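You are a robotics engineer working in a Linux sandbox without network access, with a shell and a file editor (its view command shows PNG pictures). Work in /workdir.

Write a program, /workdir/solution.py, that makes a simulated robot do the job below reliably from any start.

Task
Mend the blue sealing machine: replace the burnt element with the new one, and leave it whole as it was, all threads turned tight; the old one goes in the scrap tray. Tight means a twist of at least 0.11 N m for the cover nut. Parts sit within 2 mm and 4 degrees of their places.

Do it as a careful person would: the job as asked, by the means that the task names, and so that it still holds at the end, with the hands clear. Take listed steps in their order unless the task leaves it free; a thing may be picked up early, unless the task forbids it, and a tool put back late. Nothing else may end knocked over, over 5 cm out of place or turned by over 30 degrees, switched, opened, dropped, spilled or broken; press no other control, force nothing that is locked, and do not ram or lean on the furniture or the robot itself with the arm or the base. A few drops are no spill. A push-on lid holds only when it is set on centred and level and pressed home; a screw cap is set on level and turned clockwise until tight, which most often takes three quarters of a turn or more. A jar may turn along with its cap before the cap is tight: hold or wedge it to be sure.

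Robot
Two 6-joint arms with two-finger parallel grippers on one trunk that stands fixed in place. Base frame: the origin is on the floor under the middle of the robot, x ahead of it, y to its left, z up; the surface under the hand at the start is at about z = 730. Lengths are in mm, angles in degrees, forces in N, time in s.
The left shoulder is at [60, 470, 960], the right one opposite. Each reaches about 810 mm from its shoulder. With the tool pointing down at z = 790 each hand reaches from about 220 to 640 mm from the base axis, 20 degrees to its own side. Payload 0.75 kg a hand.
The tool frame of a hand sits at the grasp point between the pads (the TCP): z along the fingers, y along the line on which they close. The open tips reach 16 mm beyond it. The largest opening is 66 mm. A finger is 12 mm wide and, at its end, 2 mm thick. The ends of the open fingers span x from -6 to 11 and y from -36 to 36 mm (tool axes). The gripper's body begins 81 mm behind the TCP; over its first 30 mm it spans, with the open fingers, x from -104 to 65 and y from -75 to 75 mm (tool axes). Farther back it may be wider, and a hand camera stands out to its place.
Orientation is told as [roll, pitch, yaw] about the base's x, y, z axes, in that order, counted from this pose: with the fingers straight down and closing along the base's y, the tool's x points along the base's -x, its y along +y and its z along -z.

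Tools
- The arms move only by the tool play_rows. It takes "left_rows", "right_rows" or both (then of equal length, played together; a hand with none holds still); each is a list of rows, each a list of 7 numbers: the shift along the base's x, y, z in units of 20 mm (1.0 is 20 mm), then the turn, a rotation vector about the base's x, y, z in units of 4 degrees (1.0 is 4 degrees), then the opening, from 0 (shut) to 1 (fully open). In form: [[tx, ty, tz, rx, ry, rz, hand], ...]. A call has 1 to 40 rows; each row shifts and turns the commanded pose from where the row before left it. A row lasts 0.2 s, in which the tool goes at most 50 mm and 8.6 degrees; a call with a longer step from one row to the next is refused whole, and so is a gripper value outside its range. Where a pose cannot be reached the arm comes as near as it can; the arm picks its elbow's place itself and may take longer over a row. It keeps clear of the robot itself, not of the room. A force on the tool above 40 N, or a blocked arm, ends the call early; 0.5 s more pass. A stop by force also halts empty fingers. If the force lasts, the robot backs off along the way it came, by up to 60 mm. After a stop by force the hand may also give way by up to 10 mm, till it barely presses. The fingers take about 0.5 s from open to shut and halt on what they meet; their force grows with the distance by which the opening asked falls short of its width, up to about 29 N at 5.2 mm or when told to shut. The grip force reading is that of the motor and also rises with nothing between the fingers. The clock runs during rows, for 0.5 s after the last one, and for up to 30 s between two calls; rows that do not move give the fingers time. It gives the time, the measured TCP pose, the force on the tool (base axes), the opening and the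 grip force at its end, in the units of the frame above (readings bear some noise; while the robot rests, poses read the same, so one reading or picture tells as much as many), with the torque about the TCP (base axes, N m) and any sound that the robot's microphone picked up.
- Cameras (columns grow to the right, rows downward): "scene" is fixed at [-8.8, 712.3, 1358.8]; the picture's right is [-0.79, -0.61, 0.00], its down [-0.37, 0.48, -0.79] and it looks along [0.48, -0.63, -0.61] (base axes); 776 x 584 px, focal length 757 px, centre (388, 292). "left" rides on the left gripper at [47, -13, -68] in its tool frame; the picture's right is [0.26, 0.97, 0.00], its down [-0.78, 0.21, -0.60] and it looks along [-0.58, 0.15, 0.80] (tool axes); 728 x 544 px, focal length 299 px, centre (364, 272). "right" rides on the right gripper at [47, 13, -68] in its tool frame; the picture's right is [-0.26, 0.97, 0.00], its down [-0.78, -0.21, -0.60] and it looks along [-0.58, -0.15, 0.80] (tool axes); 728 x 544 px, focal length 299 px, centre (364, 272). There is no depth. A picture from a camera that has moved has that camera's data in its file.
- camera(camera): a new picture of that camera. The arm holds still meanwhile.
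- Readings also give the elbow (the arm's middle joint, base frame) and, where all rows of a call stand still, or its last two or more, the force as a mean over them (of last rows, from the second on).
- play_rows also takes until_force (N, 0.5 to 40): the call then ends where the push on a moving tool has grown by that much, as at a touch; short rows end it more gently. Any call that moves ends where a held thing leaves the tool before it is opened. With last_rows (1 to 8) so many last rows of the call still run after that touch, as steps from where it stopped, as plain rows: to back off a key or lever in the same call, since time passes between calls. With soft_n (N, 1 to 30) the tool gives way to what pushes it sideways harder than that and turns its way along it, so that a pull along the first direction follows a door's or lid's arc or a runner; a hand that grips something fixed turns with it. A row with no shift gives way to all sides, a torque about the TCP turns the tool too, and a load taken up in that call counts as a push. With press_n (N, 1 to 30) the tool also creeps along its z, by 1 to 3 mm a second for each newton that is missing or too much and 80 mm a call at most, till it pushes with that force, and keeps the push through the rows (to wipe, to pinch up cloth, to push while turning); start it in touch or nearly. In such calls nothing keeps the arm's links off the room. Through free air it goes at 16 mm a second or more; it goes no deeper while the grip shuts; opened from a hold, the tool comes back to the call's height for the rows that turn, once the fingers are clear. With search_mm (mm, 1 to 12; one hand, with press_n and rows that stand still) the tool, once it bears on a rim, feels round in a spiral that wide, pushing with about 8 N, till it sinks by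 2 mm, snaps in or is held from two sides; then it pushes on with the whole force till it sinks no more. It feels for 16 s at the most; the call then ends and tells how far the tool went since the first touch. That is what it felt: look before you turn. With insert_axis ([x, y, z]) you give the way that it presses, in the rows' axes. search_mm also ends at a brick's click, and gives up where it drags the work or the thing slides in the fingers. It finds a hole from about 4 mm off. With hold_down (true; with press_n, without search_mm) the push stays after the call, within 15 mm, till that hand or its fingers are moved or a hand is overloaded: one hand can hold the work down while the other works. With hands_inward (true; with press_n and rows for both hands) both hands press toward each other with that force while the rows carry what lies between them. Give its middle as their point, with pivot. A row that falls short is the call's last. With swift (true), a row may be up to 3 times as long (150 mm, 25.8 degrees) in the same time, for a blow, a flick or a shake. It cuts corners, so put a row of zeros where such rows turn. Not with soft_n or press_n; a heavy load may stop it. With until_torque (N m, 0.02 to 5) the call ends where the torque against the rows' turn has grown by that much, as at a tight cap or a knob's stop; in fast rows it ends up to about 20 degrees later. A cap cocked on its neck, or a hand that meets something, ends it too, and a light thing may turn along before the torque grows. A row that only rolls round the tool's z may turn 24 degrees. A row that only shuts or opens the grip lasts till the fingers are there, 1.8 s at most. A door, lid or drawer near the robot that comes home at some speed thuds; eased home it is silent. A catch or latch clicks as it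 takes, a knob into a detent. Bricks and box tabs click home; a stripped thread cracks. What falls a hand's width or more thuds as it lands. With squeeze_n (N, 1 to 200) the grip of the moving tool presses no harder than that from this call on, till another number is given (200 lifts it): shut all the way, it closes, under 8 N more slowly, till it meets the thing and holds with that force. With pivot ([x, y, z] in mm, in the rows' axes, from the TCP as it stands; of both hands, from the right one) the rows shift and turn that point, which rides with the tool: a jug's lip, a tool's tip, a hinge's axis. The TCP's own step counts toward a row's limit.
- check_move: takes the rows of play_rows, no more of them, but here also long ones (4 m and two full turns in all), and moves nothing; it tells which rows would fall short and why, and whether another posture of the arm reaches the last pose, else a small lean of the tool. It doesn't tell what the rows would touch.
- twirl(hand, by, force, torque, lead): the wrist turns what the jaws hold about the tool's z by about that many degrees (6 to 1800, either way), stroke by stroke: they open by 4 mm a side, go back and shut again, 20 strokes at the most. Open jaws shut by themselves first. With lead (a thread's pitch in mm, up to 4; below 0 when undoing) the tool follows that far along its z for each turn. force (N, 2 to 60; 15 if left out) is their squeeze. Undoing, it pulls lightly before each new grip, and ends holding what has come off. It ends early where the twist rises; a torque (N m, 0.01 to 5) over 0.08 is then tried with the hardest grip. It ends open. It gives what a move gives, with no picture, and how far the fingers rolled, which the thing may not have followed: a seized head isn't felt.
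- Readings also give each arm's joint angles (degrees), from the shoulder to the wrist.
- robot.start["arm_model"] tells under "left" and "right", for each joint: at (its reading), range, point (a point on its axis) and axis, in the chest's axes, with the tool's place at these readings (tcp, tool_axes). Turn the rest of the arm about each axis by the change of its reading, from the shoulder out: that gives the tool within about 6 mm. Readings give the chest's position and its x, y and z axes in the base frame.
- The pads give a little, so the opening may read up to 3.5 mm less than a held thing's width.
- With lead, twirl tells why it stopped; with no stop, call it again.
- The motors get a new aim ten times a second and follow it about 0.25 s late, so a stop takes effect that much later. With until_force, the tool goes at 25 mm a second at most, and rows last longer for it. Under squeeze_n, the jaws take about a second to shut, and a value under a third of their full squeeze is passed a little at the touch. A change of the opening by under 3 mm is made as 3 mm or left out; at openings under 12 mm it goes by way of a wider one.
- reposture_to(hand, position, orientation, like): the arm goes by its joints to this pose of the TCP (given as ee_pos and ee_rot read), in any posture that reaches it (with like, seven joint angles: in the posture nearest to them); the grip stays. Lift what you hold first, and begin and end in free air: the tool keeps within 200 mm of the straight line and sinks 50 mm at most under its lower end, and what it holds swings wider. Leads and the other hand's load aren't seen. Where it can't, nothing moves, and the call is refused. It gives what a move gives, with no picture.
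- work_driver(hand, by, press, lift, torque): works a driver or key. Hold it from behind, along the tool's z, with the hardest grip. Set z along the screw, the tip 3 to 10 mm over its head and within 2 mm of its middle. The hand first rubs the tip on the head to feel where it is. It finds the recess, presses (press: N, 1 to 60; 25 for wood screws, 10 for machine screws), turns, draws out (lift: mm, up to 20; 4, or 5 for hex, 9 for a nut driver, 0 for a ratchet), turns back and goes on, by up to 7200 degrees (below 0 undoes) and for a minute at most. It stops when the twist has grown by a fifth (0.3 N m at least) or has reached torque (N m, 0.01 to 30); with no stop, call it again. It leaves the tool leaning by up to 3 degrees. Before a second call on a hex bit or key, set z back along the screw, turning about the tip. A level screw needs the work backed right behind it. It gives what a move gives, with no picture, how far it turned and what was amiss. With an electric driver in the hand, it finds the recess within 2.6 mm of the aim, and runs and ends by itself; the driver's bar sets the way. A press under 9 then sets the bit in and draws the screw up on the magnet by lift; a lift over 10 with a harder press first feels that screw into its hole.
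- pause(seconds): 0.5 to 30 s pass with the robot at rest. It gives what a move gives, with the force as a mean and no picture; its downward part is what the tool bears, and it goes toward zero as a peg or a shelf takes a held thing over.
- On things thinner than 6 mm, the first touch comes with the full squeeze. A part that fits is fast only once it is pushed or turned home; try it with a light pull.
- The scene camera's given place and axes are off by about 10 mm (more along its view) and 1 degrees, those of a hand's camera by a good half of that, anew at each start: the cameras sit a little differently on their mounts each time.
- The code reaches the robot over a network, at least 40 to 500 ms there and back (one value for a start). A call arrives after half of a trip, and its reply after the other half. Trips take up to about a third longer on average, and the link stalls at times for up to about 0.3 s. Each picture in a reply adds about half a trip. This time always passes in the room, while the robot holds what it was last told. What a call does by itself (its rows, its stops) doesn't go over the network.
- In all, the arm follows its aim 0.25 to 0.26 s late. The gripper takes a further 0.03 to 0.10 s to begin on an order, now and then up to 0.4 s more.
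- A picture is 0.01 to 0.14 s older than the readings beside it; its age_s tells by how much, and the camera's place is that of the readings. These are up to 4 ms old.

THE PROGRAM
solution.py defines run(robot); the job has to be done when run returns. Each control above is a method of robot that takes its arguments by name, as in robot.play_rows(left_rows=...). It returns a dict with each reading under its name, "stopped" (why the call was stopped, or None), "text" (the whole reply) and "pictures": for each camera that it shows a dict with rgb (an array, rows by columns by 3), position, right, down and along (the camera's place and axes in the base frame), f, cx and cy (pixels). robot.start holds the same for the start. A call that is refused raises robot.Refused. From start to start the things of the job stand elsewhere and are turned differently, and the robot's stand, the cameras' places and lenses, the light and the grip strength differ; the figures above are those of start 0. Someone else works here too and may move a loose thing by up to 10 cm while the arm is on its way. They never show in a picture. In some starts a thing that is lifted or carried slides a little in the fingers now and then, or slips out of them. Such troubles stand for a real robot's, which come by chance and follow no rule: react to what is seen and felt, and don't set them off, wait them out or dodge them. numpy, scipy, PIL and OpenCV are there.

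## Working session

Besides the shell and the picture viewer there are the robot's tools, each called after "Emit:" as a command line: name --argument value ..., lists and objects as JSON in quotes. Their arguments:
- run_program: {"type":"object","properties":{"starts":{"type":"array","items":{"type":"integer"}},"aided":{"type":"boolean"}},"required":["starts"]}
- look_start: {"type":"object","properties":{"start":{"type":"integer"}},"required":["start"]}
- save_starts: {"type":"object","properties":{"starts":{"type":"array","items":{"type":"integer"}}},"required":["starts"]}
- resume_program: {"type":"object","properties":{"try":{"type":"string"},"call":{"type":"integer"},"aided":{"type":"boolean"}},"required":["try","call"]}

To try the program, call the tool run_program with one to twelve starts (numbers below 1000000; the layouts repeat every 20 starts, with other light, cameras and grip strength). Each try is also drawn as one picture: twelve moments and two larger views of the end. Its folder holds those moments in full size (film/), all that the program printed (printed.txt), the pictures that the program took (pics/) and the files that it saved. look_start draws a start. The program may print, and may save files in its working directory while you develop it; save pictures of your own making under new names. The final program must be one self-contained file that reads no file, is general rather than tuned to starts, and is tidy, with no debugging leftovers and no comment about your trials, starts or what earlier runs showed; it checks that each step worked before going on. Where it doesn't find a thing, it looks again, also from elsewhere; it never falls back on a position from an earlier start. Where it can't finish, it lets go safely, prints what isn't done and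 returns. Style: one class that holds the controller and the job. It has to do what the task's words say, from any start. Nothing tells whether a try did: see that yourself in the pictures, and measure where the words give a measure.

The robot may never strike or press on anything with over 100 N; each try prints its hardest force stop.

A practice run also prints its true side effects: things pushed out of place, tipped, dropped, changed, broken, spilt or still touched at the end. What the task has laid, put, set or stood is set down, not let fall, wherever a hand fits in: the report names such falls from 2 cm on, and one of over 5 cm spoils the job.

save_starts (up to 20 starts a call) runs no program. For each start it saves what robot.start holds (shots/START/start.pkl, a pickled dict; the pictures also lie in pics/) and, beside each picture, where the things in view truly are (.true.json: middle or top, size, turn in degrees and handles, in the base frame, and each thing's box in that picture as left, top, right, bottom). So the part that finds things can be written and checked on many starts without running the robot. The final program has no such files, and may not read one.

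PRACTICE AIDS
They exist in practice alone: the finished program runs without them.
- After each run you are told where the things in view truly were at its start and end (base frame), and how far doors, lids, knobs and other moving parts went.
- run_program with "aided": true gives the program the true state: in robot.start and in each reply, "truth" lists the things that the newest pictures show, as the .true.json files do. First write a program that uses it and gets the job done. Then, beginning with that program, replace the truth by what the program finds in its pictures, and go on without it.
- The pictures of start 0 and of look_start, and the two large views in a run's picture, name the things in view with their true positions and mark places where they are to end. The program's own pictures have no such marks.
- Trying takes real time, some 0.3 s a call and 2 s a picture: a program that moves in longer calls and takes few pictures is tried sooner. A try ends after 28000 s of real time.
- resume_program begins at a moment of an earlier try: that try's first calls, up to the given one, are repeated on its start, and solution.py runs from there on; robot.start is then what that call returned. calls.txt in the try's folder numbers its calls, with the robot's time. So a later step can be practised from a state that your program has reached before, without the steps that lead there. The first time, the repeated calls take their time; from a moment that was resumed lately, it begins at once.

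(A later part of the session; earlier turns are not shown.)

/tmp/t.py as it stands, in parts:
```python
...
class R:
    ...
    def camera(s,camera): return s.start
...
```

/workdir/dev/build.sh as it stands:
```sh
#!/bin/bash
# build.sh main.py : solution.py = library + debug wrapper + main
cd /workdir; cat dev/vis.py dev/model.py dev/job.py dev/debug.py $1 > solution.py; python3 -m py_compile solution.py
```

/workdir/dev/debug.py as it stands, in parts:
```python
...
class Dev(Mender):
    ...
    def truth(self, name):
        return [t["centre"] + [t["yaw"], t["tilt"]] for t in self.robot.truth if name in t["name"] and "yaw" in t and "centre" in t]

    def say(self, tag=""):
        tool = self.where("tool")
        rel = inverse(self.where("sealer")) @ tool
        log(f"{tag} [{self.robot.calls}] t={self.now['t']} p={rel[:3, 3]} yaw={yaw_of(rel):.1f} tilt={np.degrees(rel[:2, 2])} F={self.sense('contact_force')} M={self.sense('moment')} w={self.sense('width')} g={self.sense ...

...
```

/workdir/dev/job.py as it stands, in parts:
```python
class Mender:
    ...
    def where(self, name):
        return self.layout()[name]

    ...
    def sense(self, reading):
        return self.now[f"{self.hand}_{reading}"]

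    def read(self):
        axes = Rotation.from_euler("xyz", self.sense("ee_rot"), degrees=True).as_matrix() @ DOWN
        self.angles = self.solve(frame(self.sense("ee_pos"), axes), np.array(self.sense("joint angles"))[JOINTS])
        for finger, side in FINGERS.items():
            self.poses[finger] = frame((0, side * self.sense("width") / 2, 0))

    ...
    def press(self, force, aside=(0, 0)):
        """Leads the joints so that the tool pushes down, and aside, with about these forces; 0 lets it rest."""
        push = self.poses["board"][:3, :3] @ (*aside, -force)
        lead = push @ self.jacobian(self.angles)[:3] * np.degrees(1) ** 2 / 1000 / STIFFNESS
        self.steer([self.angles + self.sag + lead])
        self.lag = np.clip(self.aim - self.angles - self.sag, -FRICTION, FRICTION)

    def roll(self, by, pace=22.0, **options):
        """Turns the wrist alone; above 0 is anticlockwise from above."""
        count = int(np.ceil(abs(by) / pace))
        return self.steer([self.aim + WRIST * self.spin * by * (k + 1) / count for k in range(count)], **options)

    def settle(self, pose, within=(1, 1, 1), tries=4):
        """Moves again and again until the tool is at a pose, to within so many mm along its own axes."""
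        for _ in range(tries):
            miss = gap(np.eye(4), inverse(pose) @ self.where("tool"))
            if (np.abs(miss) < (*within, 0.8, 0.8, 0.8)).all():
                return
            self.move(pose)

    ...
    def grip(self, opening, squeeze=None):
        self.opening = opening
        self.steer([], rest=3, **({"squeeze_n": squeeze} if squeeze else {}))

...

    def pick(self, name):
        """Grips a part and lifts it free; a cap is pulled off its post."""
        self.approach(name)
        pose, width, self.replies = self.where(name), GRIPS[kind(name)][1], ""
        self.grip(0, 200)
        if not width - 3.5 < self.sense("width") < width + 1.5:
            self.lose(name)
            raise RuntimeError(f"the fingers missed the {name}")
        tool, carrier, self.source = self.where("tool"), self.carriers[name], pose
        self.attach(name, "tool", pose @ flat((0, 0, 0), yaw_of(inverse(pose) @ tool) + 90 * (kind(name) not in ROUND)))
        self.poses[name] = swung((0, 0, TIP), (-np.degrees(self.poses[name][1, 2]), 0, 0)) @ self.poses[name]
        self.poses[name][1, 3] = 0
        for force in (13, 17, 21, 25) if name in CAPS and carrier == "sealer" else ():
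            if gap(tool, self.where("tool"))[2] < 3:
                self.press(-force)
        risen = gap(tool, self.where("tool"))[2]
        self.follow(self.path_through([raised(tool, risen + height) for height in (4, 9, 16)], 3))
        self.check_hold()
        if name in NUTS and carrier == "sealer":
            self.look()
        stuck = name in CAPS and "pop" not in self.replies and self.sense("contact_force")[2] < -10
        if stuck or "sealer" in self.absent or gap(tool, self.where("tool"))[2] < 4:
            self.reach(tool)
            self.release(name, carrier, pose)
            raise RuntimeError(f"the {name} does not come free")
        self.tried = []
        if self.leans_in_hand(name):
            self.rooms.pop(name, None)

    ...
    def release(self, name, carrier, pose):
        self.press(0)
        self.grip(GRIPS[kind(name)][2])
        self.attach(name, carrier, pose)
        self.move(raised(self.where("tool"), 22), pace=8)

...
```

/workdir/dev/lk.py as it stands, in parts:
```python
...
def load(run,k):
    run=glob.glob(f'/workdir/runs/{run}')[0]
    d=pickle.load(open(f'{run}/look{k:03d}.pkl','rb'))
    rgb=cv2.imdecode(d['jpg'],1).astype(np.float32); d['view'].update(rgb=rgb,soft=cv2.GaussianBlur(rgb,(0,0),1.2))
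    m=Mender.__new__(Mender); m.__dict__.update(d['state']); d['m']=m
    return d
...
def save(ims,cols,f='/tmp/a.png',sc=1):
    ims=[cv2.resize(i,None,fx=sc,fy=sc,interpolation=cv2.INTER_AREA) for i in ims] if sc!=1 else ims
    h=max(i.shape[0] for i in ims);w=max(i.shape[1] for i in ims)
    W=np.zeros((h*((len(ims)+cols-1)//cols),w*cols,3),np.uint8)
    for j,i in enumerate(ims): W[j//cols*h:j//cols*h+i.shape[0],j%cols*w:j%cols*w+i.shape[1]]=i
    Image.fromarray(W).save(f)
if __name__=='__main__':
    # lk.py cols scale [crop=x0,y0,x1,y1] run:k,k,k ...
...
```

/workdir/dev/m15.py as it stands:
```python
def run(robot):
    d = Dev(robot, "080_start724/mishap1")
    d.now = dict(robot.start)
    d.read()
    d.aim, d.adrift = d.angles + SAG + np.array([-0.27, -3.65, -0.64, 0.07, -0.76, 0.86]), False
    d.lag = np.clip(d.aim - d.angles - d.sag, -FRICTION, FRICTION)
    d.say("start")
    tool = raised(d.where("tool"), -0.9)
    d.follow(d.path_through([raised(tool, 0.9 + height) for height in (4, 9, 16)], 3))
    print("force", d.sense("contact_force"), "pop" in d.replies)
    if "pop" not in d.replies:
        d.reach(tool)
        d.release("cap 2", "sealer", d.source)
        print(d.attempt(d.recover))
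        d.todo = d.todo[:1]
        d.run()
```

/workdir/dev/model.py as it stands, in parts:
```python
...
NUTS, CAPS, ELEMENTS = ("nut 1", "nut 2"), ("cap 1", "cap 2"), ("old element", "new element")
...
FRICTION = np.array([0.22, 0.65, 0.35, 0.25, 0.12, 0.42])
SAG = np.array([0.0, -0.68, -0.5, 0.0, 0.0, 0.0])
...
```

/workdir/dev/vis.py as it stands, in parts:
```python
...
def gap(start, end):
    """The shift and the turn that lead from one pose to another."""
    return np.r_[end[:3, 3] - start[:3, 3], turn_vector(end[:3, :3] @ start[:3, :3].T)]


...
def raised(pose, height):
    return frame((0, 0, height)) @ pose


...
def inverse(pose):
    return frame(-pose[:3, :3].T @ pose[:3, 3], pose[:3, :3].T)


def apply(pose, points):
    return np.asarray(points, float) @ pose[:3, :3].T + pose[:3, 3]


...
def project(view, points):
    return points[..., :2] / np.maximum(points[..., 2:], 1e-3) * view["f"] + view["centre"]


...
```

```bash
cd /workdir; head -70 runs/083_start724/log.txt | cut -c1-150
```

```text
start [321] t=592.6 p=[  1.46 -88.39  83.7 ] yaw=-90.2 tilt=[0.43 0.21] F=[1.7, -3.0, -12.0] M=[-0.14, 0.12, -0.03] w=15.0 g=23.7 lag=[-0.27 -3.65 -0.
      . [322] t=595.5 p=[  0.72 -86.48  89.26] yaw=-90.2 tilt=[-0.11  1.19] F=[4.5, -5.3, -22.6] M=[-0.18, -0.05, -0.02] w=15.0 g=24.2 lag=[-0.27 -4.8
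      . [323] t=597.3 p=[  5.17 -86.96  87.72] yaw=-89.9 tilt=[0.63 0.22] F=[5.5, -6.2, -15.1] M=[0.23, 0.22, -0.01] w=15.0 g=24.1 lag=[ 0.09 -3.4   0
      . [324] t=598.5 p=[  1.76 -88.48  83.79] yaw=-90.1 tilt=[0.33 0.31] F=[0.0, -3.2, -7.7] M=[0.14, -0.03, 0.01] w=15.0 g=24.0 lag=[-0.49 -1.18  0.
      . [325] t=600.0 p=[  2.96 -86.37  83.68] yaw=-90.1 tilt=[0.41 0.71] F=[-0.1, -1.4, -2.8] M=[-0.01, -0.04, -0.04] w=26.9 g=0.1 lag=[-0.36 -1.19  
      . [326] t=601.8 p=[  1.92 -84.19 102.92] yaw=-90.0 tilt=[0.09 1.09] F=[0.8, -2.4, -4.9] M=[-0.1, -0.05, 0.05] w=26.9 g=0.1 lag=[-0.31 -1.58  0.1
      . [327] t=603.0 p=[  1.92 -84.19 103.22] yaw=-90.0 tilt=[0.09 1.09] F=[-2.2, 3.2, -0.2] M=[-0.11, -0.01, 0.02] w=26.9 g=0.0 lag=[-0.17 -0.84  0.
      . [328] t=605.2 p=[  2.12 -82.96 141.82] yaw=-90.0 tilt=[0.06 1.49] F=[0.0, 0.1, -4.4] M=[-0.1, -0.03, -0.02] w=26.9 g=0.0 lag=[-0.18 -1.75  0.1
      . [329] t=610.8 p=[ 10.47  -2.15 148.52] yaw=0.2 tilt=[ 0.38 -0.75] F=[7.9, -8.7, -1.0] M=[0.04, 0.1, -0.06] w=66.0 g=0.1 lag=[-0.42 -1.33  0.89
look 72 [330] board:0.92/332[-0.3   0.06  0.19] sealer:0.92/332[ 1.49 -0.6   0.74]
      . [331] t=617.0 p=[  1.38 -88.27 114.97] yaw=-90.3 tilt=[ 0.56 -0.36] F=[1.0, -1.0, 2.7] M=[0.03, 0.09, 0.09] w=26.9 g=0.1 lag=[ 0.04  0.07  0.7
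look 73 [332] board:0.96/158[-0.48  0.24  0.03] sealer:0.96/158[-0.03  0.4  -0.18]
      . [333] t=618.6 p=[  0.53 -88.32  98.82] yaw=-90.1 tilt=[-0.04  0.14] F=[1.2, -0.7, 3.2] M=[0.09, 0.08, -0.08] w=26.9 g=0.0 lag=[ 0.04 -0.24  1.
look 74 [334] board:0.93/156[-0.16  0.31 -0.03] sealer:0.93/156[-0.42 -0.04 -0.  ]
      . [335] t=620.1 p=[  0.38 -87.72  83.84] yaw=-89.6 tilt=[0.09 0.28] F=[1.6, -0.7, 4.0] M=[0.02, 0.12, -0.1] w=26.9 g=0.1 lag=[ 0.01 -0.23  1.38 
      . [336] t=621.4 p=[ -1.1  -87.12  82.53] yaw=-90.1 tilt=[-0.3   0.26] F=[7.9, -9.3, -1.3] M=[0.09, 0.05, 0.13] w=26.9 g=0.0 lag=[-0.25 -1.51  1.
      . [337] t=622.6 p=[ -0.31 -86.71  83.22] yaw=-89.9 tilt=[-0.22  0.56] F=[0.3, -1.1, -4.9] M=[-0.11, -0.01, -0.05] w=26.9 g=0.0 lag=[-0.27 -1.91 
look 75 [338] board:0.92/154[-0.46  0.14  0.11] sealer:0.92/154[ 0.22 -0.26  0.08]
      . [339] t=624.4 p=[ -0.45 -86.49  83.78] yaw=-89.8 tilt=[0.11 0.74] F=[-1.1, 2.8, -1.1] M=[-0.07, 0.04, -0.11] w=15.1 g=23.9 lag=[-0.29 -1.81  0
      . [340] t=625.6 p=[ -0.35 -86.49  83.78] yaw=-89.8 tilt=[0.21 0.84] F=[-1.9, 1.9, -7.3] M=[-0.06, 0.1, 0.02] w=15.1 g=23.6 lag=[-0.23 -2.58  0.0
      . [341] t=626.9 p=[ -0.45 -86.09  84.57] yaw=-89.9 tilt=[0.11 0.94] F=[-3.6, 6.2, -10.8] M=[-0.12, 0.02, 0.02] w=15.1 g=24.5 lag=[-0.17 -2.96 -0
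      . [342] t=628.1 p=[  0.33 -85.99  85.87] yaw=-90.1 tilt=[0.39 1.25] F=[-1.4, 2.8, -16.9] M=[-0.16, 0.05, -0.04] w=15.1 g=24.0 lag=[-0.29 -3.49 -
      . [343] t=629.3 p=[  3.03 -85.31  87.79] yaw=-90.2 tilt=[0.89 1.37] F=[7.3, -9.4, -18.3] M=[0.08, 0.17, 0.0] w=15.1 g=23.9 lag=[-0.11 -3.84 -0.5
      . [344] t=632.3 p=[ -2.68 -84.45  89.72] yaw=-89.9 tilt=[-0.65  1.9 ] F=[9.7, -11.2, -25.3] M=[-0.14, -0.09, -0.02] w=15.1 g=24.9 lag=[-0.24 -5.
      . [345] t=634.1 p=[  0.46 -86.59  85.5 ] yaw=-89.6 tilt=[0.12 0.54] F=[14.0, -18.8, -19.3] M=[0.21, 0.07, 0.07] w=15.1 g=23.3 lag=[-0.26 -4.25  
      . [346] t=635.4 p=[  0.06 -86.8   84.6 ] yaw=-89.7 tilt=[0.23 0.44] F=[4.6, -5.8, -4.0] M=[0.12, 0.04, -0.02] w=15.1 g=23.8 lag=[-0.23 -1.01  0.
      . [347] t=636.6 p=[ -0.53 -85.59  84.58] yaw=-89.7 tilt=[0.01 0.73] F=[4.2, -4.8, -1.6] M=[-0.09, 0.0, 0.07] w=27.1 g=0.1 lag=[-0.2  -1.    0.53
      . [348] t=638.4 p=[ -0.9  -84.28 104.84] yaw=-89.8 tilt=[-0.01  1.03] F=[-0.6, -0.5, -5.1] M=[-0.1, -0.03, -0.01] w=27.1 g=0.1 lag=[-0.23 -1.75 
== MISHAP park ('cap 2',) RuntimeError('the cap 2 does not come free') pick <- park <- wrapped
   truth new(265,250,756;-90;0) cover(368,378,746;-90;0) cap(308,130,748;-91;0) cap(383,51,815;-88;0) nut(306,178,748;150;0) nut(306,227,748;151;0) ol
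== checkpoint mishap2 348 638.4
      . [349] t=639.6 p=[ -0.81 -84.88 105.65] yaw=-89.8 tilt=[0.1  0.93] F=[3.2, -3.2, -1.1] M=[0.09, 0.08, 0.01] w=27.1 g=0.1 lag=[-0.21 -1.02  0.82
      . [350] t=641.9 p=[ -0.37 -83.73 143.14] yaw=-89.7 tilt=[0.08 1.13] F=[0.6, -1.3, -5.1] M=[-0.07, -0.09, 0.02] w=27.1 g=0.2 lag=[-0.17 -1.79  0.
      . [351] t=647.4 p=[ 10.28  -1.71 147.97] yaw=0.2 tilt=[ 0.39 -0.71] F=[8.8, -8.1, -1.1] M=[0.06, 0.07, -0.13] w=66.0 g=0.0 lag=[-0.42 -1.34  0.7
look 76 [352] board:0.93/333[-0.29  0.05  0.15] sealer:0.93/333[ 0.68 -0.47  0.21]
      . [353] t=653.6 p=[  1.83 -88.29 114.32] yaw=-90.2 tilt=[0.4  0.03] F=[1.3, -1.5, 3.5] M=[0.07, 0.02, 0.07] w=26.9 g=0.2 lag=[ 0.04 -0.4   1.37 
look 77 [354] board:0.99/159[-0.65  0.2   0.09] sealer:0.99/159[-0.47  0.2  -0.07]
      . [355] t=655.2 p=[  0.49 -87.42 100.04] yaw=-89.7 tilt=[0.22 0.08] F=[1.3, -0.9, 3.2] M=[0.12, 0.02, -0.1] w=26.9 g=0.0 lag=[ 0.03 -0.31  1.2  
look 78 [356] board:0.93/156[-0.23  0.25  0.  ] sealer:0.93/156[ 0.09 -0.07  0.  ]
      . [357] t=656.7 p=[ -0.5  -87.29  83.43] yaw=-89.7 tilt=[-0.17  0.12] F=[1.7, -2.4, 1.6] M=[0.11, 0.03, 0.09] w=26.9 g=0.0 lag=[ 0.06 -0.48  1.1
      . [358] t=657.9 p=[ -0.2  -86.59  83.32] yaw=-90.2 tilt=[-0.07  0.33] F=[1.9, -1.0, -3.7] M=[-0.07, 0.0, 0.1] w=26.9 g=0.1 lag=[ 0.08 -1.79  0.4
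      . [359] t=659.1 p=[ -0.81 -86.98  85.43] yaw=-90.2 tilt=[-0.17  0.22] F=[0.1, 0.0, -4.7] M=[-0.05, -0.12, -0.07] w=26.9 g=0.1 lag=[ 0.08 -1.77  
look 79 [360] board:0.93/154[-0.13  0.14 -0.02] sealer:0.93/154[ 0.19  0.11 -0.06]
      . [361] t=660.8 p=[ -0.56 -87.66  85.58] yaw=-90.0 tilt=[-0.28  0.13] F=[0.0, 1.8, -2.0] M=[0.05, 0.0, -0.05] w=15.1 g=23.5 lag=[ 0.15 -1.76  0.
      . [362] t=662.0 p=[ -2.28 -87.75  85.46] yaw=-90.1 tilt=[-0.49  0.42] F=[-4.7, 5.0, -8.2] M=[-0.13, -0.19, 0.0] w=15.1 g=23.9 lag=[-0.33 -2.62  
      . [363] t=663.3 p=[ -1.98 -87.25  86.25] yaw=-90.2 tilt=[-0.4   0.63] F=[1.4, -2.4, -9.2] M=[0.02, 0.09, -0.05] w=15.1 g=23.8 lag=[-0.19 -2.97 -
      . [364] t=664.5 p=[ -1.79 -87.25  87.15] yaw=-90.2 tilt=[-0.41  0.73] F=[-0.6, 2.6, -12.2] M=[-0.11, -0.07, -0.01] w=15.1 g=24.1 lag=[-0.18 -3.4
      . [365] t=665.7 p=[ -1.48 -86.35  89.44] yaw=-90.2 tilt=[-0.52  1.02] F=[-2.5, 2.6, -18.5] M=[-0.13, -0.04, 0.04] w=15.1 g=24.2 lag=[-0.13 -3.84
      . [366] t=668.7 p=[ -0.17 -85.33  93.43] yaw=-89.8 tilt=[-1.03  1.09] F=[7.9, -11.2, -22.2] M=[-0.15, -0.09, 0.06] w=15.1 g=23.7 lag=[-0.2  -5.3
      . [367] t=670.6 p=[  2.25 -87.28  88.2 ] yaw=-89.9 tilt=[ 0.13 -0.05] F=[14.4, -17.0, -18.8] M=[0.19, 0.05, 0.05] w=15.1 g=24.1 lag=[ 0.24 -4.48
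      . [368] t=671.8 p=[ -0.97 -88.07  85.98] yaw=-90.2 tilt=[-0.08  0.14] F=[-1.2, 1.5, -5.2] M=[0.0, 0.0, 0.01] w=15.1 g=23.8 lag=[-0.48 -1.16  0.5
      . [369] t=673.2 p=[ -0.56 -87.37  86.18] yaw=-90.1 tilt=[-0.08  0.14] F=[3.6, -4.7, -1.6] M=[0.05, -0.01, 0.1] w=27.1 g=0.1 lag=[-0.4  -1.08  0.
      . [370] t=675.0 p=[ -0.18 -85.96 106.64] yaw=-90.2 tilt=[-0.09  0.44] F=[1.2, -2.1, -4.2] M=[-0.11, -0.05, 0.02] w=27.1 g=0.1 lag=[-0.34 -1.82  
== MISHAP park ('cap 2',) RuntimeError('the cap 2 does not come free') pick <- park <- wrapped
   truth new(265,250,756;-90;0) cover(368,378,746;-90;0) cap(308,130,748;-91;0) cap(382,51,815;-86;0) nut(306,178,748;150;0) nut(306,227,748;151;0) ol
== checkpoint mishap3 370 675.0
      . [371] t=676.3 p=[ -0.28 -85.66 107.83] yaw=-90.2 tilt=[-0.1   0.54] F=[-1.3, 2.4, 0.1] M=[-0.11, -0.04, 0.02] w=27.1 g=0.0 lag=[-0.18 -0.98  0
      . [372] t=678.5 p=[ -0.54 -83.72 144.43] yaw=-90.3 tilt=[-0.12  0.83] F=[0.2, 0.4, -4.4] M=[-0.1, -0.01, -0.02] w=27.1 g=0.1 lag=[-0.15 -1.54  0
      . [373] t=684.0 p=[  9.93  -1.71 147.82] yaw=0.1 tilt=[ 0.17 -0.91] F=[7.2, -8.2, -0.8] M=[0.08, 0.05, -0.11] w=66.0 g=0.1 lag=[-0.32 -1.24  0.5
look 80 [374] board:0.93/333[-0.17  0.05  0.2 ] sealer:0.93/333[-0.64 -0.53 -0.09]
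      . [375] t=690.3 p=[  1.21 -87.92 114.09] yaw=-90.0 tilt=[0.54 0.05] F=[0.4, 1.0, 2.6] M=[0.03, -0.07, 0.08] w=26.9 g=0.1 lag=[-0.01 -0.13  0.83 
look 81 [376] board:0.97/158[-0.39  0.23  0.05] sealer:0.97/158[-0.24  0.27 -0.05]
      . [377] t=691.8 p=[  0.85 -88.35 101.33] yaw=-90.1 tilt=[0.19 0.06] F=[0.7, -2.8, 3.4] M=[0.12, 0.02, 0.01] w=26.9 g=0.1 lag=[ 0.03 -0.15  1.15 
look 82 [378] board:0.96/157[-0.09  0.26  0.01] sealer:0.96/157[ 0.12  0.12 -0.1 ]
      . [379] t=693.3 p=[ -1.69 -88.04  85.42] yaw=-90.1 tilt=[-0.35  0.  ] F=[-1.0, 1.0, 2.6] M=[0.06, -0.04, 0.1] w=26.9 g=0.1 lag=[-0.01 -0.12  1.0
      . [380] t=694.5 p=[  0.3  -87.85  85.23] yaw=-90.0 tilt=[0.14 0.13] F=[-5.2, 5.9, 0.3] M=[-0.06, -0.02, -0.12] w=26.9 g=0.1 lag=[-0.32 -0.21  0.
look 83 [381] board:0.94/154[-0.24  0.16  0.03] sealer:0.94/154[-0.08 -0.27  0.05]
      . [382] t=696.2 p=[  0.07 -87.93  85.21] yaw=-90.0 tilt=[0.16 0.23] F=[-5.0, 6.4, 1.9] M=[-0.11, 0.0, -0.1] w=15.1 g=24.2 lag=[-0.35 -0.22  0.47
      . [383] t=697.5 p=[ -0.84 -87.63  85.9 ] yaw=-90.1 tilt=[0.05 0.53] F=[2.7, -3.3, -12.9] M=[0.0, 0.13, -0.02] w=15.1 g=23.8 lag=[-0.27 -2.46  0.
      . [384] t=698.7 p=[ -0.05 -87.43  86.79] yaw=-90.2 tilt=[0.14 0.73] F=[4.5, -5.9, -14.4] M=[0.04, 0.11, -0.03] w=15.1 g=23.8 lag=[-0.18 -2.99  0
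```

```bash
cd /workdir; python3 - <<'E'
import sys; sys.argv=['x']
exec(open('dev/lk.py').read().split("if __name__")[0])
ims=[]
for run,k in (('081_start724',68),('083_start724',72),('083_start724',80),('081_start724',71),('080_start724',71),('083_start724',79)):
    d=load(run,k); m=d['m']
    p=project(d['view'],apply(inverse(m.where('camera'))@m.where('cap 2'),np.array([[0,0,5.]])))[0].astype(int)
    r=55
    im=d['view']['rgb'][max(p[1]-r,0):p[1]+r,max(p[0]-r,0):p[0]+r]
    im=(255*(im/255).clip(0,1)**0.6).astype(np.uint8)
    im=cv2.resize(im,None,fx=4,fy=4,interpolation=cv2.INTER_CUBIC)
    cv2.putText(im,f'{run[:3]}:{k}',(8,im.shape[0]-10),0,.8,(255,255,0),2); ims.append(im)
    print(run,k,[ (t['name'],t.get('centre'),t.get('yaw'),t.get('tilt')) for t in d['truth'] if 'cap' in t['name'] or 'burnt' in t['name']])
save(ims,3)
E
grep -n "heard" runs/083_start724/log.txt; sed -n 300,325p runs/080_start724/calls.txt | cut -c1-200
```

```text
081_start724 68 [('terminal cap', [308.0, 130.0, 748.0], -91.0, 0), ('terminal cap', [380.0, 52.0, 815.0], -90.0, 0), ('burnt element', [380.0, 140.0, 805.0], -90.0, 0)]
083_start724 72 [('terminal cap', [308.0, 130.0, 748.0], -91.0, 0), ('terminal cap', [382.0, 52.0, 815.0], -89.0, 0), ('burnt element', [381.0, 140.0, 805.0], -89.0, 0)]
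083_start724 80 [('terminal cap', [308.0, 130.0, 748.0], -91.0, 0), ('terminal cap', [382.0, 51.0, 815.0], -86.0, 0), ('burnt element', [380.0, 139.0, 805.0], -89.0, 0)]
081_start724 71 [('terminal cap', [308.0, 130.0, 748.0], -91.0, 0), ('terminal cap', [380.0, 52.0, 815.0], -90.0, 0), ('burnt element', [380.0, 140.0, 805.0], -90.0, 0)]
080_start724 71 [('terminal cap', [308.0, 130.0, 748.0], -91.0, 0), ('terminal cap', [380.0, 52.0, 815.0], -90.0, 0), ('burnt element', [380.0, 140.0, 805.0], -90.0, 0)]
083_start724 79 [('terminal cap', [308.0, 130.0, 748.0], -91.0, 0), ('terminal cap', [383.0, 51.0, 815.0], -88.0, 0), ('burnt element', [381.0, 139.0, 805.0], -89.0, 0)]
300 563.4 s play_rows
301 563.5 s camera
302 566.1 s play_rows
303 569.0 s play_rows
304 569.1 s camera
305 574.1 s play_rows
306 574.3 s camera
307 580.4 s play_rows
308 580.5 s camera
309 582.0 s play_rows
310 582.1 s camera
311 583.5 s play_rows
312 584.7 s play_rows
313 585.9 s play_rows
314 586.1 s camera
315 587.7 s play_rows
316 588.9 s play_rows
317 590.1 s play_rows
318 591.4 s play_rows
319 592.6 s play_rows
320 595.6 s play_rows
321 597.1 s play_rows
322 598.4 s play_rows
323 601.1 s play_rows
324 602.6 s play_rows
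325 603.8 s play_rows
```

View /tmp/a.png

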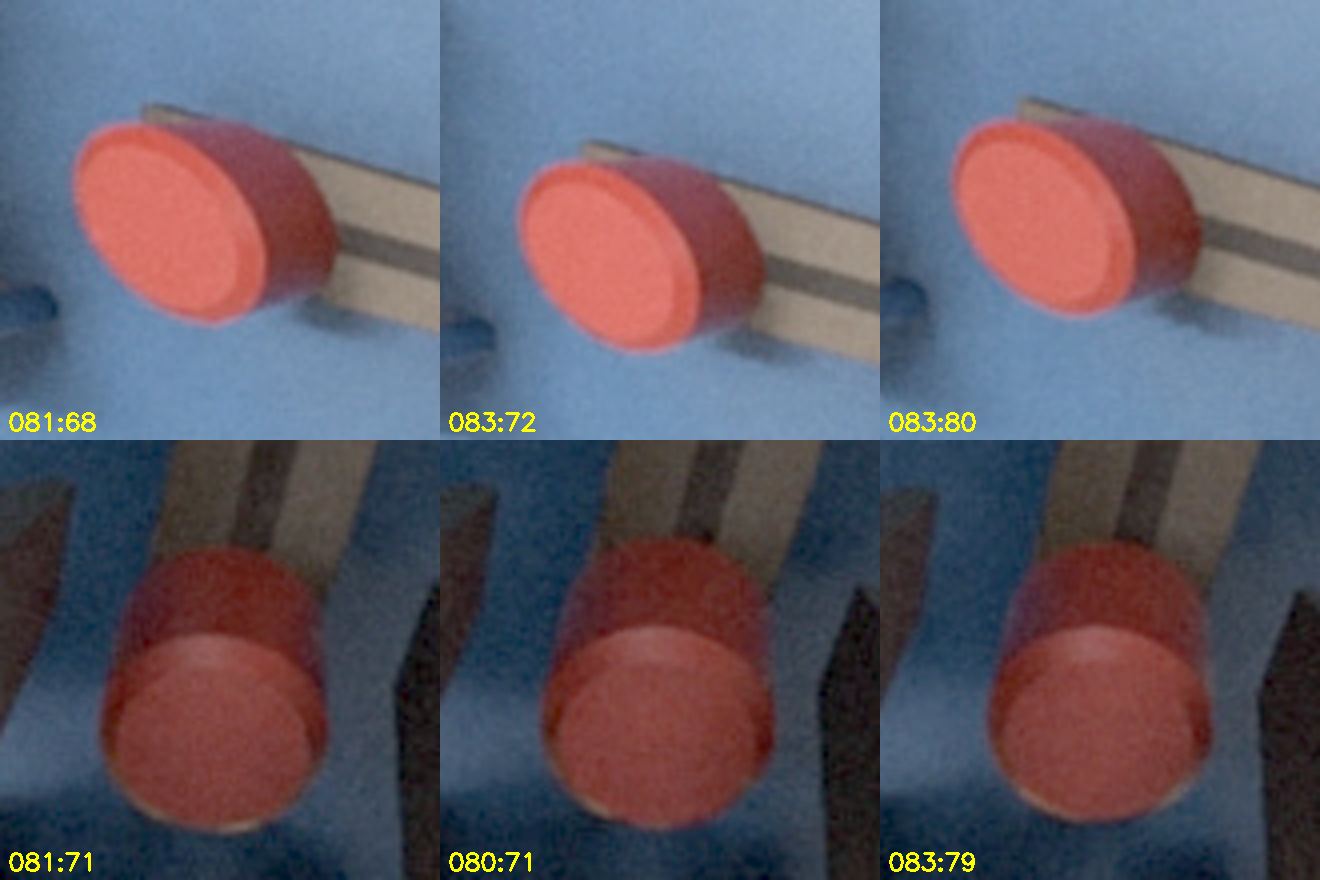

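```bash
cd /workdir; cat > dev/m15.py <<'E'


def run(robot):
    d = Dev(robot, "080_start724/mishap1")
    d.now = dict(robot.start)
    d.read()
    d.aim, d.adrift = d.angles + SAG + np.array([-0.27, -3.65, -0.64, 0.07, -0.76, 0.86]), False
    d.lag = np.clip(d.aim - d.angles - d.sag, -FRICTION, FRICTION)
    d.say("start")
    tool = raised(d.where("tool"), -0.9)

    def free(tag):
        d.robot.camera(camera=d.hand)
        print(tag, "pop" in d.replies, np.round(gap(tool, d.where("tool"))[2], 1), d.sense("contact_force"), d.sense("moment"), d.truth("terminal"), d.truth("blue"))
        return "pop" in d.replies or gap(tool, d.where("tool"))[2] > 9

    d.press(-17)
    for by in (25, -50, 60, -70, 35):
        d.roll(by, 8)
        if free(f"twist {by}"):
            return
    d.press(-25)
    if free("pull"):
        return
    d.press(0)
    d.press(20)
    if free("push"):
        return
    d.press(-25)
    if free("pull"):
        return
    d.press(0)
    d.grip(27)
    d.settle(raised(tool, 4))
    d.grip(0, 8)
    d.press(-25)
    if free("light"):
        return
    d.press(0)
    d.grip(27)
E
bash dev/build.sh dev/m15.py
```

```text
(no output)
```

Emit:
resume_program --try "080_start724" --call 319 --aided true

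```text
start 724: the program ran to its end; ended at 596 s after 3 calls; force stops 0; side effects: seal cap b is still touched; picture: runs/084_start724/film.png
truly, at the start (base frame, mm): new element middle [265.0, 250.0, 756.0], turned -90.0 degrees; non-stick cover middle [380.0, 140.0, 803.0], turned -90.0 degrees; terminal cap middle [380.0, 228.0, 815.0], turned -90.0 degrees; terminal cap middle [380.0, 52.0, 815.0], turned -90.0 degrees; cover nut middle [352.0, 182.0, 807.0], turned -90.0 degrees; cover nut middle [408.0, 98.0, 807.0], turned -90.0 degrees; burnt element middle [380.0, 140.0, 805.0], turned -90.0 degrees; scrap tray top [260.0, -30.0, 744.0], turned -90.0 degrees; sealing machine arm middle [380.0, -113.0, 843.0], turned to 178.0 degrees (shut 0.0, open 178.0); blue sealing machine middle [376.0, 140.0, 794.0], turned -90.0 degrees; scrap tray middle [260.0, -30.0, 751.0], turned -90.0 degrees; sealer repair work board middle [305.0, 120.0, 742.0], turned -90.0 degrees; sealer repair leaflet middle [615.0, 116.0, 863.0], turned -92.0 degrees
truly, at the end (base frame, mm): new element middle [265.0, 250.0, 756.0], turned -90.0 degrees; non-stick cover middle [368.0, 378.0, 746.0], turned -90.0 degrees; terminal cap middle [308.0, 130.0, 748.0], turned -91.0 degrees; terminal cap middle [384.0, 49.0, 828.0], turned -65.0 degrees; cover nut middle [306.0, 178.0, 748.0], turned 150.0 degrees; cover nut middle [306.0, 227.0, 748.0], turned 151.0 degrees; burnt element middle [381.0, 140.0, 805.0], turned -89.0 degrees; scrap tray top [260.0, -30.0, 744.0], turned -90.0 degrees; blue sealing machine middle [376.0, 140.0, 794.0], turned -89.0 degrees; sealer repair work board middle [305.0, 120.0, 742.0], turned -90.0 degrees;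 sealing machine arm middle [384.0, -113.0, 843.0], turned to 178.0 degrees (shut 0.0, open 178.0); scrap tray middle [260.0, -30.0, 751.0], turned -90.0 degrees; sealer repair leaflet middle [615.0, 116.0, 863.0], turned -92.0 degrees
truly, parts that move: sealing machine arm turns from 0 (shut) to 178 (open) degrees: 178 at the start, 178 to 178 on the way, 178 at the end
twist 25 True 13.1 [-0.5, -0.1, -5.0] [0.1, 0.03, -0.14] [[308.0, 130.0, 748.0, -91.0, 0], [384.0, 49.0, 828.0, -65.0, 2]] [[376.0, 140.0, 794.0, -89.0, 0]]
```

```bash
cd /workdir; head -70 runs/084_start724/log.txt | cut -c1-150
```

```text
start [321] t=592.6 p=[  1.46 -88.39  83.7 ] yaw=-90.2 tilt=[0.43 0.21] F=[1.7, -3.0, -12.0] M=[-0.14, 0.12, -0.03] w=15.0 g=23.7 lag=[-0.27 -3.65 -0.
      . [322] t=593.8 p=[  1.97 -88.49  83.12] yaw=-90.2 tilt=[0.64 0.02] F=[7.9, -10.4, -8.2] M=[0.1, 0.22, 0.01] w=15.0 g=24.2 lag=[-0.17 -2.73 -0.3
   [323] heard: pop
      . [323] t=595.6 p=[  4.36 -91.4   95.92] yaw=-66.0 tilt=[ 1.54 -1.  ] F=[-0.5, -0.1, -5.0] M=[0.1, 0.03, -0.14] w=15.0 g=24.1 lag=[-0.18 -1.51 -
```

```bash
cd /workdir; python3 - <<'E'
s=open('dev/job.py').read()
s=s.replace('''        for force in (13, 17, 21, 25) if name in CAPS and carrier == "sealer" else ():
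            if gap(tool, self.where("tool"))[2] < 3:
                self.press(-force)
''','''        if name in CAPS and carrier == "sealer":
            self.pull_off(tool)
''')
s=s.replace('''    def pick(self, name):
        """Grips a part and lifts it free; a cap is pulled off its post."""
''','''    def pull_off(self, start):
        """Pulls a cap ever harder till it rises on its post, twisting it to and fro while it has not popped."""
        for force, twist in ((13, 20), (17, -40), (21, 40), (25, -20)):
            if gap(start, self.where("tool"))[2] < 3:
                self.press(-force)
                if "pop" not in self.replies:
                    self.roll(twist, 8)

    def pick(self, name):
        """Grips a part and lifts it free; one that stays fast is let go again."""
''')
open('dev/job.py','w').write(s)
E
cat > dev/m15.py <<'E'


def run(robot):
    d = Dev(robot, "080_start724/mishap1")
    d.now = dict(robot.start)
    d.read()
    d.aim, d.adrift = d.angles + SAG + np.array([-0.27, -3.65, -0.64, 0.07, -0.76, 0.86]), False
    d.lag = np.clip(d.aim - d.angles - d.sag, -FRICTION, FRICTION)
    d.release("cap 2", "sealer", d.source)
    d.todo = d.todo[:1]
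    d.run()
E
bash dev/build.sh dev/m15.py
```

```text
(no output)
```

Emit:
resume_program --try "080_start724" --call 319 --aided true

```text
start 724: the program ran to its end; ended at 857 s after 154 calls; force stops 0; side effects: none; picture: runs/085_start724/film.png
truly, at the start (base frame, mm): new element middle [265.0, 250.0, 756.0], turned -90.0 degrees; non-stick cover middle [380.0, 140.0, 803.0], turned -90.0 degrees; terminal cap middle [380.0, 228.0, 815.0], turned -90.0 degrees; terminal cap middle [380.0, 52.0, 815.0], turned -90.0 degrees; cover nut middle [352.0, 182.0, 807.0], turned -90.0 degrees; cover nut middle [408.0, 98.0, 807.0], turned -90.0 degrees; burnt element middle [380.0, 140.0, 805.0], turned -90.0 degrees; scrap tray top [260.0, -30.0, 744.0], turned -90.0 degrees; sealing machine arm middle [380.0, -113.0, 843.0], turned to 178.0 degrees (shut 0.0, open 178.0); blue sealing machine middle [376.0, 140.0, 794.0], turned -90.0 degrees; scrap tray middle [260.0, -30.0, 751.0], turned -90.0 degrees; sealer repair work board middle [305.0, 120.0, 742.0], turned -90.0 degrees; sealer repair leaflet middle [615.0, 116.0, 863.0], turned -92.0 degrees
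truly, at the end (base frame, mm): new element middle [265.0, 250.0, 756.0], turned -90.0 degrees; non-stick cover middle [368.0, 378.0, 746.0], turned -90.0 degrees; terminal cap middle [308.0, 130.0, 748.0], turned -91.0 degrees; terminal cap middle [388.0, 49.0, 815.0], turned -75.0 degrees; cover nut middle [306.0, 178.0, 748.0], turned 150.0 degrees; cover nut middle [306.0, 227.0, 748.0], turned 151.0 degrees; burnt element middle [384.0, 137.0, 805.0], turned -88.0 degrees; scrap tray top [260.0, -30.0, 744.0], turned -90.0 degrees; blue sealing machine middle [380.0, 137.0, 794.0], turned -88.0 degrees; sealing machine arm middle [395.0, -115.0, 843.0], turned to 178.0 degrees (shut 0.0, open 178.0); sealer repair work board middle [305.0, 120.0, 742.0], turned -90.0 degrees; scrap tray middle [260.0, -30.0, 751.0], turned -90.0 degrees; sealer repair leaflet middle [615.0, 116.0, 863.0], turned -92.0 degrees
truly, parts that move: sealing machine arm turns from 0 (shut) to 178 (open) degrees: 178 at the start, 178 to 178 on the way, 178 at the end
mishap t=638 call 348 park cap 2 the cap 2 does not come free
mishap t=680 call 372 park cap 2 the cap 2 does not come free
mishap t=722 call 396 park cap 2 the cap 2 does not come free
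mishap t=764 call 420 park cap 2 the cap 2 does not come free
mishap t=809 call 447 park cap 2 the cap 2 does not come free
mishap t=853 call 473 park cap 2 the cap 2 does not come free
Stopped because the cap 2 does not come free. Not done: park cap 2
```

```bash
cd /workdir; head -70 runs/085_start724/log.txt | cut -c1-150
```

```text
      . [322] t=593.8 p=[  1.87 -88.69  82.72] yaw=-90.2 tilt=[0.74 0.02] F=[6.2, -8.6, 0.2] M=[0.14, 0.14, 0.01] w=15.0 g=24.2 lag=[-0.2  -0.8   0.64
      . [323] t=595.2 p=[  1.27 -86.7   82.19] yaw=-90.3 tilt=[0.53 0.42] F=[0.6, -1.3, -1.4] M=[-0.08, 0.0, -0.05] w=26.9 g=0.0 lag=[-0.15 -0.76  0.4
      . [324] t=597.1 p=[ -0.68 -84.21 101.11] yaw=-90.2 tilt=[-0.01  1.19] F=[-0.2, -0.2, -4.4] M=[-0.01, -0.09, 0.01] w=26.9 g=0.1 lag=[-0.18 -1.77 
      . [325] t=598.8 p=[ -0.29 -84.48 146.24] yaw=-90.1 tilt=[-0.02  1.19] F=[-0.4, 0.3, -3.9] M=[-0.06, -0.12, 0.01] w=26.9 g=0.0 lag=[-0.18 -1.81  
      . [326] t=604.2 p=[ 11.08  -1.63 148.72] yaw=-0.1 tilt=[ 0.28 -0.85] F=[7.1, -7.6, -1.7] M=[0.01, -0.09, -0.13] w=66.0 g=0.1 lag=[-0.27 -1.39  1
look 72 [327] board:0.92/334[-0.32  0.04  0.2 ] sealer:0.92/334[ 1.38 -0.24  0.72]
      . [328] t=610.7 p=[  2.08 -88.37 115.37] yaw=-89.7 tilt=[ 0.66 -0.24] F=[1.0, -0.6, 3.3] M=[0.05, 0.11, 0.11] w=26.9 g=0.0 lag=[ 0.06 -0.1   1.1
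look 73 [329] board:0.98/160[-0.19  0.17  0.08] sealer:0.98/160[-0.08  0.13 -0.05]
      . [330] t=612.2 p=[ -0.54 -87.22  97.49] yaw=-90.2 tilt=[-0.49  0.39] F=[-3.7, 4.6, 1.1] M=[0.01, -0.09, 0.09] w=26.9 g=0.1 lag=[ 0.13 -0.55  1.
      . [331] t=613.4 p=[  0.26 -87.94  95.81] yaw=-90.2 tilt=[0.02 0.11] F=[8.7, -9.8, -1.8] M=[0.05, 0.13, -0.1] w=26.9 g=0.1 lag=[ 0.12 -1.8   1.38
      . [332] t=614.6 p=[ -1.13 -86.63  97.29] yaw=-89.9 tilt=[-0.3   0.49] F=[0.0, -0.2, -5.3] M=[-0.04, -0.08, -0.1] w=26.9 g=0.0 lag=[ 0.04 -2.05  
look 74 [333] board:0.95/156[-0.51  0.28  0.05] sealer:0.95/156[-0.14  0.16 -0.01]
      . [334] t=616.2 p=[  0.89 -89.05  89.21] yaw=-89.9 tilt=[ 0.31 -0.48] F=[1.3, -0.6, 3.3] M=[0.02, 0.08, 0.13] w=26.9 g=0.0 lag=[ 0.1  -0.36  1.3
      . [335] t=617.4 p=[ -0.51 -87.54  85.24] yaw=-90.3 tilt=[0.07 0.41] F=[-4.9, 7.0, 2.2] M=[0.02, 0.11, 0.08] w=26.9 g=0.1 lag=[-0.01 -0.49  0.8  
look 75 [336] board:0.95/155[-0.23  0.18 -0.  ] sealer:0.95/155[ 0.09 -0.19 -0.1 ]
      . [337] t=619.1 p=[  0.03 -87.51  84.82] yaw=-90.2 tilt=[0.12 0.51] F=[-4.2, 7.4, 1.7] M=[-0.08, 0.03, 0.11] w=15.1 g=23.9 lag=[-0.01 -0.5   0.8
      . [338] t=620.4 p=[  0.02 -87.5   85.11] yaw=-90.3 tilt=[0.12 0.61] F=[-5.7, 7.7, -13.9] M=[-0.16, 0.02, -0.07] w=15.1 g=24.3 lag=[-0.2  -2.72  
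      . [339] t=622.0 p=[  1.32 -87.61  85.12] yaw=-70.7 tilt=[0.35 0.61] F=[0.3, 0.3, -14.3] M=[-0.02, -0.08, -0.14] w=15.1 g=24.0 lag=[-0.16 -2.81  
      . [340] t=623.2 p=[  1.32 -87.01  86.71] yaw=-70.6 tilt=[0.27 0.79] F=[-5.2, 6.3, -15.8] M=[-0.18, 0.04, 0.07] w=15.1 g=23.6 lag=[-0.15 -3.06  0
      . [341] t=625.3 p=[  3.71 -87.92  87.14] yaw=-110.3 tilt=[0.89 0.52] F=[5.9, -7.5, -14.4] M=[0.07, 0.17, 0.14] w=15.1 g=23.4 lag=[-0.14 -3.04  0
      . [342] t=626.5 p=[  4.7  -87.63  87.84] yaw=-110.4 tilt=[1.17 0.75] F=[2.1, -3.0, -17.9] M=[0.0, 0.13, -0.01] w=15.1 g=24.0 lag=[-0.21 -3.64 -0
      . [343] t=628.7 p=[  6.71 -87.24  88.45] yaw=-70.8 tilt=[1.52 0.65] F=[4.3, -4.7, -16.8] M=[0.2, 0.12, -0.13] w=15.1 g=24.2 lag=[-0.09 -3.58 -0.
      . [344] t=632.1 p=[ -3.4  -86.06  91.56] yaw=-90.3 tilt=[-0.83  1.57] F=[6.7, -8.0, -23.7] M=[-0.11, -0.07, 0.06] w=15.1 g=24.0 lag=[-0.12 -4.98
      . [345] t=634.0 p=[  0.22 -87.61  87.94] yaw=-89.9 tilt=[0.32 0.42] F=[7.5, -9.0, -15.5] M=[0.18, 0.11, 0.01] w=15.1 g=23.8 lag=[-0.42 -3.34  0.
      . [346] t=635.2 p=[  0.53 -87.52  87.95] yaw=-89.9 tilt=[0.52 0.33] F=[6.5, -8.2, -1.4] M=[0.17, 0.02, -0.01] w=15.1 g=23.6 lag=[-0.18 -1.08  0.
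      . [347] t=636.4 p=[  0.63 -87.72  87.55] yaw=-89.9 tilt=[0.53 0.23] F=[5.6, -9.0, -0.7] M=[0.11, 0.05, 0.01] w=27.1 g=0.1 lag=[-0.16 -1.1   0.65
      . [348] t=638.2 p=[ -0.11 -87.08 109.51] yaw=-89.8 tilt=[0.21 0.41] F=[1.9, -2.8, -3.6] M=[0.0, -0.04, 0.04] w=27.1 g=0.0 lag=[-0.14 -1.9   0.66
== MISHAP park ('cap 2',) RuntimeError('the cap 2 does not come free') pick <- park <- wrapped
   truth new(265,250,756;-90;0) cover(368,378,746;-90;0) cap(308,130,748;-91;0) cap(383,51,815;-78;0) nut(306,178,748;150;0) nut(306,227,748;151;0) ol
== checkpoint mishap2 348 638.2
      . [349] t=639.5 p=[ -0.02 -87.18 109.81] yaw=-89.8 tilt=[0.31 0.41] F=[-0.4, -0.1, -2.3] M=[-0.03, -0.1, 0.02] w=27.1 g=0.1 lag=[-0.2  -1.17  0.
      . [350] t=641.5 p=[  0.59 -86.62 144.71] yaw=-89.8 tilt=[0.41 0.42] F=[0.1, -1.4, -3.6] M=[-0.1, -0.03, 0.03] w=27.1 g=0.0 lag=[-0.14 -1.8   0.4
      . [351] t=647.2 p=[ 10.2   -1.27 146.81] yaw=0.2 tilt=[ 0.18 -0.75] F=[7.8, -7.5, -2.4] M=[0.09, 0.04, -0.15] w=66.0 g=0.0 lag=[-0.31 -1.49  0.8
look 76 [352] board:0.92/330[-0.27  0.05  0.19] sealer:0.92/330[ 0.65 -0.55  0.26]
      . [353] t=653.4 p=[  0.74 -87.37 112.89] yaw=-90.2 tilt=[0.34 0.13] F=[-1.2, 1.5, 1.3] M=[0.07, 0.02, 0.04] w=26.9 g=0.1 lag=[ 0.03 -0.33  1.1  
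look 77 [354] board:0.99/158[-0.37  0.22  0.02] sealer:0.99/158[-0.19  0.63 -0.12]
      . [355] t=654.9 p=[  0.91 -87.31 100.49] yaw=-89.6 tilt=[-0.04  0.06] F=[1.0, -1.9, 2.2] M=[0.13, 0.04, -0.1] w=26.9 g=0.1 lag=[ 0.17 -0.35  1.2
look 78 [356] board:0.97/158[-0.35  0.24  0.07] sealer:0.97/158[-0.09 -0.09  0.01]
      . [357] t=656.4 p=[  0.34 -88.6   85.88] yaw=-90.0 tilt=[ 0.12 -0.26] F=[1.0, -1.0, 2.8] M=[0.14, 0.03, 0.06] w=26.9 g=0.1 lag=[ 0.19 -0.28  1.1
look 79 [358] board:0.94/154[-0.22  0.14 -0.01] sealer:0.94/154[-0.11 -0.47  0.02]
      . [359] t=658.1 p=[  0.04 -88.08  85.18] yaw=-90.0 tilt=[-0.06 -0.06] F=[-4.0, 5.3, 1.9] M=[-0.14, -0.11, 0.11] w=15.1 g=23.7 lag=[ 0.17 -0.32  
      . [360] t=659.4 p=[  0.63 -88.18  85.08] yaw=-90.1 tilt=[ 0.04 -0.05] F=[5.7, -8.0, -12.8] M=[-0.01, 0.13, -0.02] w=15.1 g=23.7 lag=[-0.16 -2.67
      . [361] t=661.0 p=[  0.63 -88.18  85.08] yaw=-70.6 tilt=[0.07 0.  ] F=[5.8, -6.4, -14.0] M=[0.07, 0.04, -0.16] w=15.1 g=24.0 lag=[-0.18 -2.7   0
      . [362] t=662.2 p=[  0.43 -87.98  85.67] yaw=-70.6 tilt=[0.03 0.09] F=[-0.1, -0.9, -15.1] M=[0.0, 0.05, -0.02] w=15.1 g=24.0 lag=[-0.19 -3.04 -0
      . [363] t=664.2 p=[  1.43 -87.99  86.09] yaw=-110.2 tilt=[0.3  0.02] F=[6.6, -8.0, -14.9] M=[0.06, 0.14, 0.14] w=14.8 g=23.8 lag=[-0.17 -2.96 -0
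      . [364] t=665.5 p=[  1.62 -87.89  87.18] yaw=-110.4 tilt=[0.48 0.27] F=[-1.0, 1.7, -16.6] M=[-0.12, 0.03, -0.09] w=14.8 g=23.7 lag=[-0.27 -3.52 
      . [365] t=667.5 p=[  2.22 -88.    87.99] yaw=-70.7 tilt=[0.54 0.19] F=[-0.7, 2.1, -17.1] M=[-0.02, -0.02, -0.14] w=15.1 g=23.4 lag=[-0.22 -3.49 
      . [366] t=668.7 p=[  2.92 -87.6   88.79] yaw=-70.7 tilt=[0.63 0.23] F=[1.2, 0.3, -19.2] M=[-0.11, 0.02, 0.02] w=15.1 g=23.6 lag=[-0.13 -3.93 -0.
      . [367] t=670.3 p=[  5.32 -87.52  90.2 ] yaw=-90.3 tilt=[1.03 0.29] F=[8.3, -10.2, -17.7] M=[0.14, 0.17, 0.16] w=15.1 g=23.6 lag=[-0.06 -3.97 -0
      . [368] t=673.5 p=[ -2.08 -86.34  92.84] yaw=-90.5 tilt=[-0.79  0.91] F=[8.7, -12.3, -24.4] M=[-0.11, -0.12, 0.1] w=15.1 g=24.7 lag=[-0.05 -5.32
      . [369] t=675.4 p=[  3.23 -87.89  91.41] yaw=-89.6 tilt=[ 0.14 -0.15] F=[9.7, -10.9, -14.7] M=[0.14, 0.19, -0.1] w=15.0 g=24.1 lag=[-0.06 -3.76 
      . [370] t=676.8 p=[  0.62 -88.58  88.09] yaw=-89.8 tilt=[-0.06 -0.06] F=[-2.6, 0.8, -5.3] M=[-0.1, -0.07, 0.06] w=15.0 g=23.7 lag=[-0.4  -1.31  
      . [371] t=678.2 p=[  2.86 -86.29  88.18] yaw=-89.7 tilt=[0.12 0.25] F=[2.9, -2.5, -2.4] M=[-0.03, 0.04, -0.01] w=26.9 g=0.0 lag=[-0.18 -1.31  0.
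      . [372] t=680.0 p=[  1.53 -84.57 108.32] yaw=-89.6 tilt=[-0.3   0.62] F=[0.5, 0.2, -4.1] M=[-0.05, -0.07, 0.0] w=26.9 g=0.1 lag=[-0.15 -1.86  0.
== MISHAP park ('cap 2',) RuntimeError('the cap 2 does not come free') pick <- park <- wrapped
   truth new(265,250,756;-90;0) cover(368,378,746;-90;0) cap(308,130,748;-91;0) cap(383,51,815;-76;0) nut(306,178,748;150;0) nut(306,227,748;151;0) ol
== checkpoint mishap3 372 680.0
      . [373] t=681.2 p=[  0.94 -83.86 108.91] yaw=-89.6 tilt=[-0.41  0.82] F=[-1.5, 2.9, -0.7] M=[-0.11, -0.02, -0.03] w=26.9 g=0.0 lag=[-0.18 -1.06 
      . [374] t=683.5 p=[  0.96 -82.62 142.68] yaw=-89.7 tilt=[-0.44  1.21] F=[0.3, -0.2, -4.2] M=[-0.07, -0.06, -0.04] w=26.9 g=0.1 lag=[-0.2  -1.94 
      . [375] t=689.0 p=[ 11.76  -0.23 147.73] yaw=0.1 tilt=[ 0.58 -0.89] F=[6.8, -8.2, -1.4] M=[0.1, 0.05, -0.13] w=66.0 g=0.0 lag=[-0.17 -1.34  0.63
look 80 [376] board:0.93/336[-0.32  0.07  0.14] sealer:0.93/336[ 0.72 -0.35  0.2 ]
      . [377] t=695.2 p=[  1.64 -88.06 115.58] yaw=-89.7 tilt=[0.37 0.12] F=[1.0, -1.2, 3.5] M=[0.04, 0.1, 0.13] w=26.9 g=0.1 lag=[ 0.05 -0.46  1.67 -
look 81 [378] board:0.98/159[-0.24  0.17  0.07] sealer:0.98/159[-0.45 -0.11 -0.02]
      . [379] t=696.7 p=[  0.41 -87.37 101.28] yaw=-90.2 tilt=[0.11 0.22] F=[1.1, -1.6, 2.1] M=[0.13, 0.01, 0.1] w=26.9 g=0.1 lag=[ 0.05 -0.4   1.8   
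look 82 [380] board:0.94/157[-0.13  0.26  0.07] sealer:0.94/157[ 0.07  0.36 -0.12]
      . [381] t=698.2 p=[ -0.02 -88.1   85.16] yaw=-89.9 tilt=[0.   0.02] F=[-0.3, 2.6, 2.2] M=[-0.01, -0.08, -0.16] w=26.9 g=0.1 lag=[ 0.04 -0.49  1.
look 83 [382] board:0.93/154[0.25 0.07 0.01] sealer:0.93/154[ 0.3  -0.72 -0.01]
      . [383] t=699.9 p=[ -0.22 -87.25  82.98] yaw=-89.6 tilt=[-0.25  0.19] F=[-0.6, 1.8, 2.6] M=[0.03, -0.06, 0.02] w=15.1 g=24.0 lag=[ 0.13 -0.63  1
      . [384] t=701.2 p=[ -0.82 -86.84  83.67] yaw=-89.6 tilt=[-0.46  0.38] F=[-6.2, 7.5, -13.7] M=[-0.15, -0.1, 0.03] w=15.0 g=24.6 lag=[-0.19 -2.62 
      . [385] t=702.8 p=[  0.38 -87.16  83.39] yaw=-70.2 tilt=[-0.08  0.21] F=[4.4, -5.0, -12.7] M=[0.11, 0.05, -0.11] w=15.1 g=23.3 lag=[-0.18 -2.58 
```

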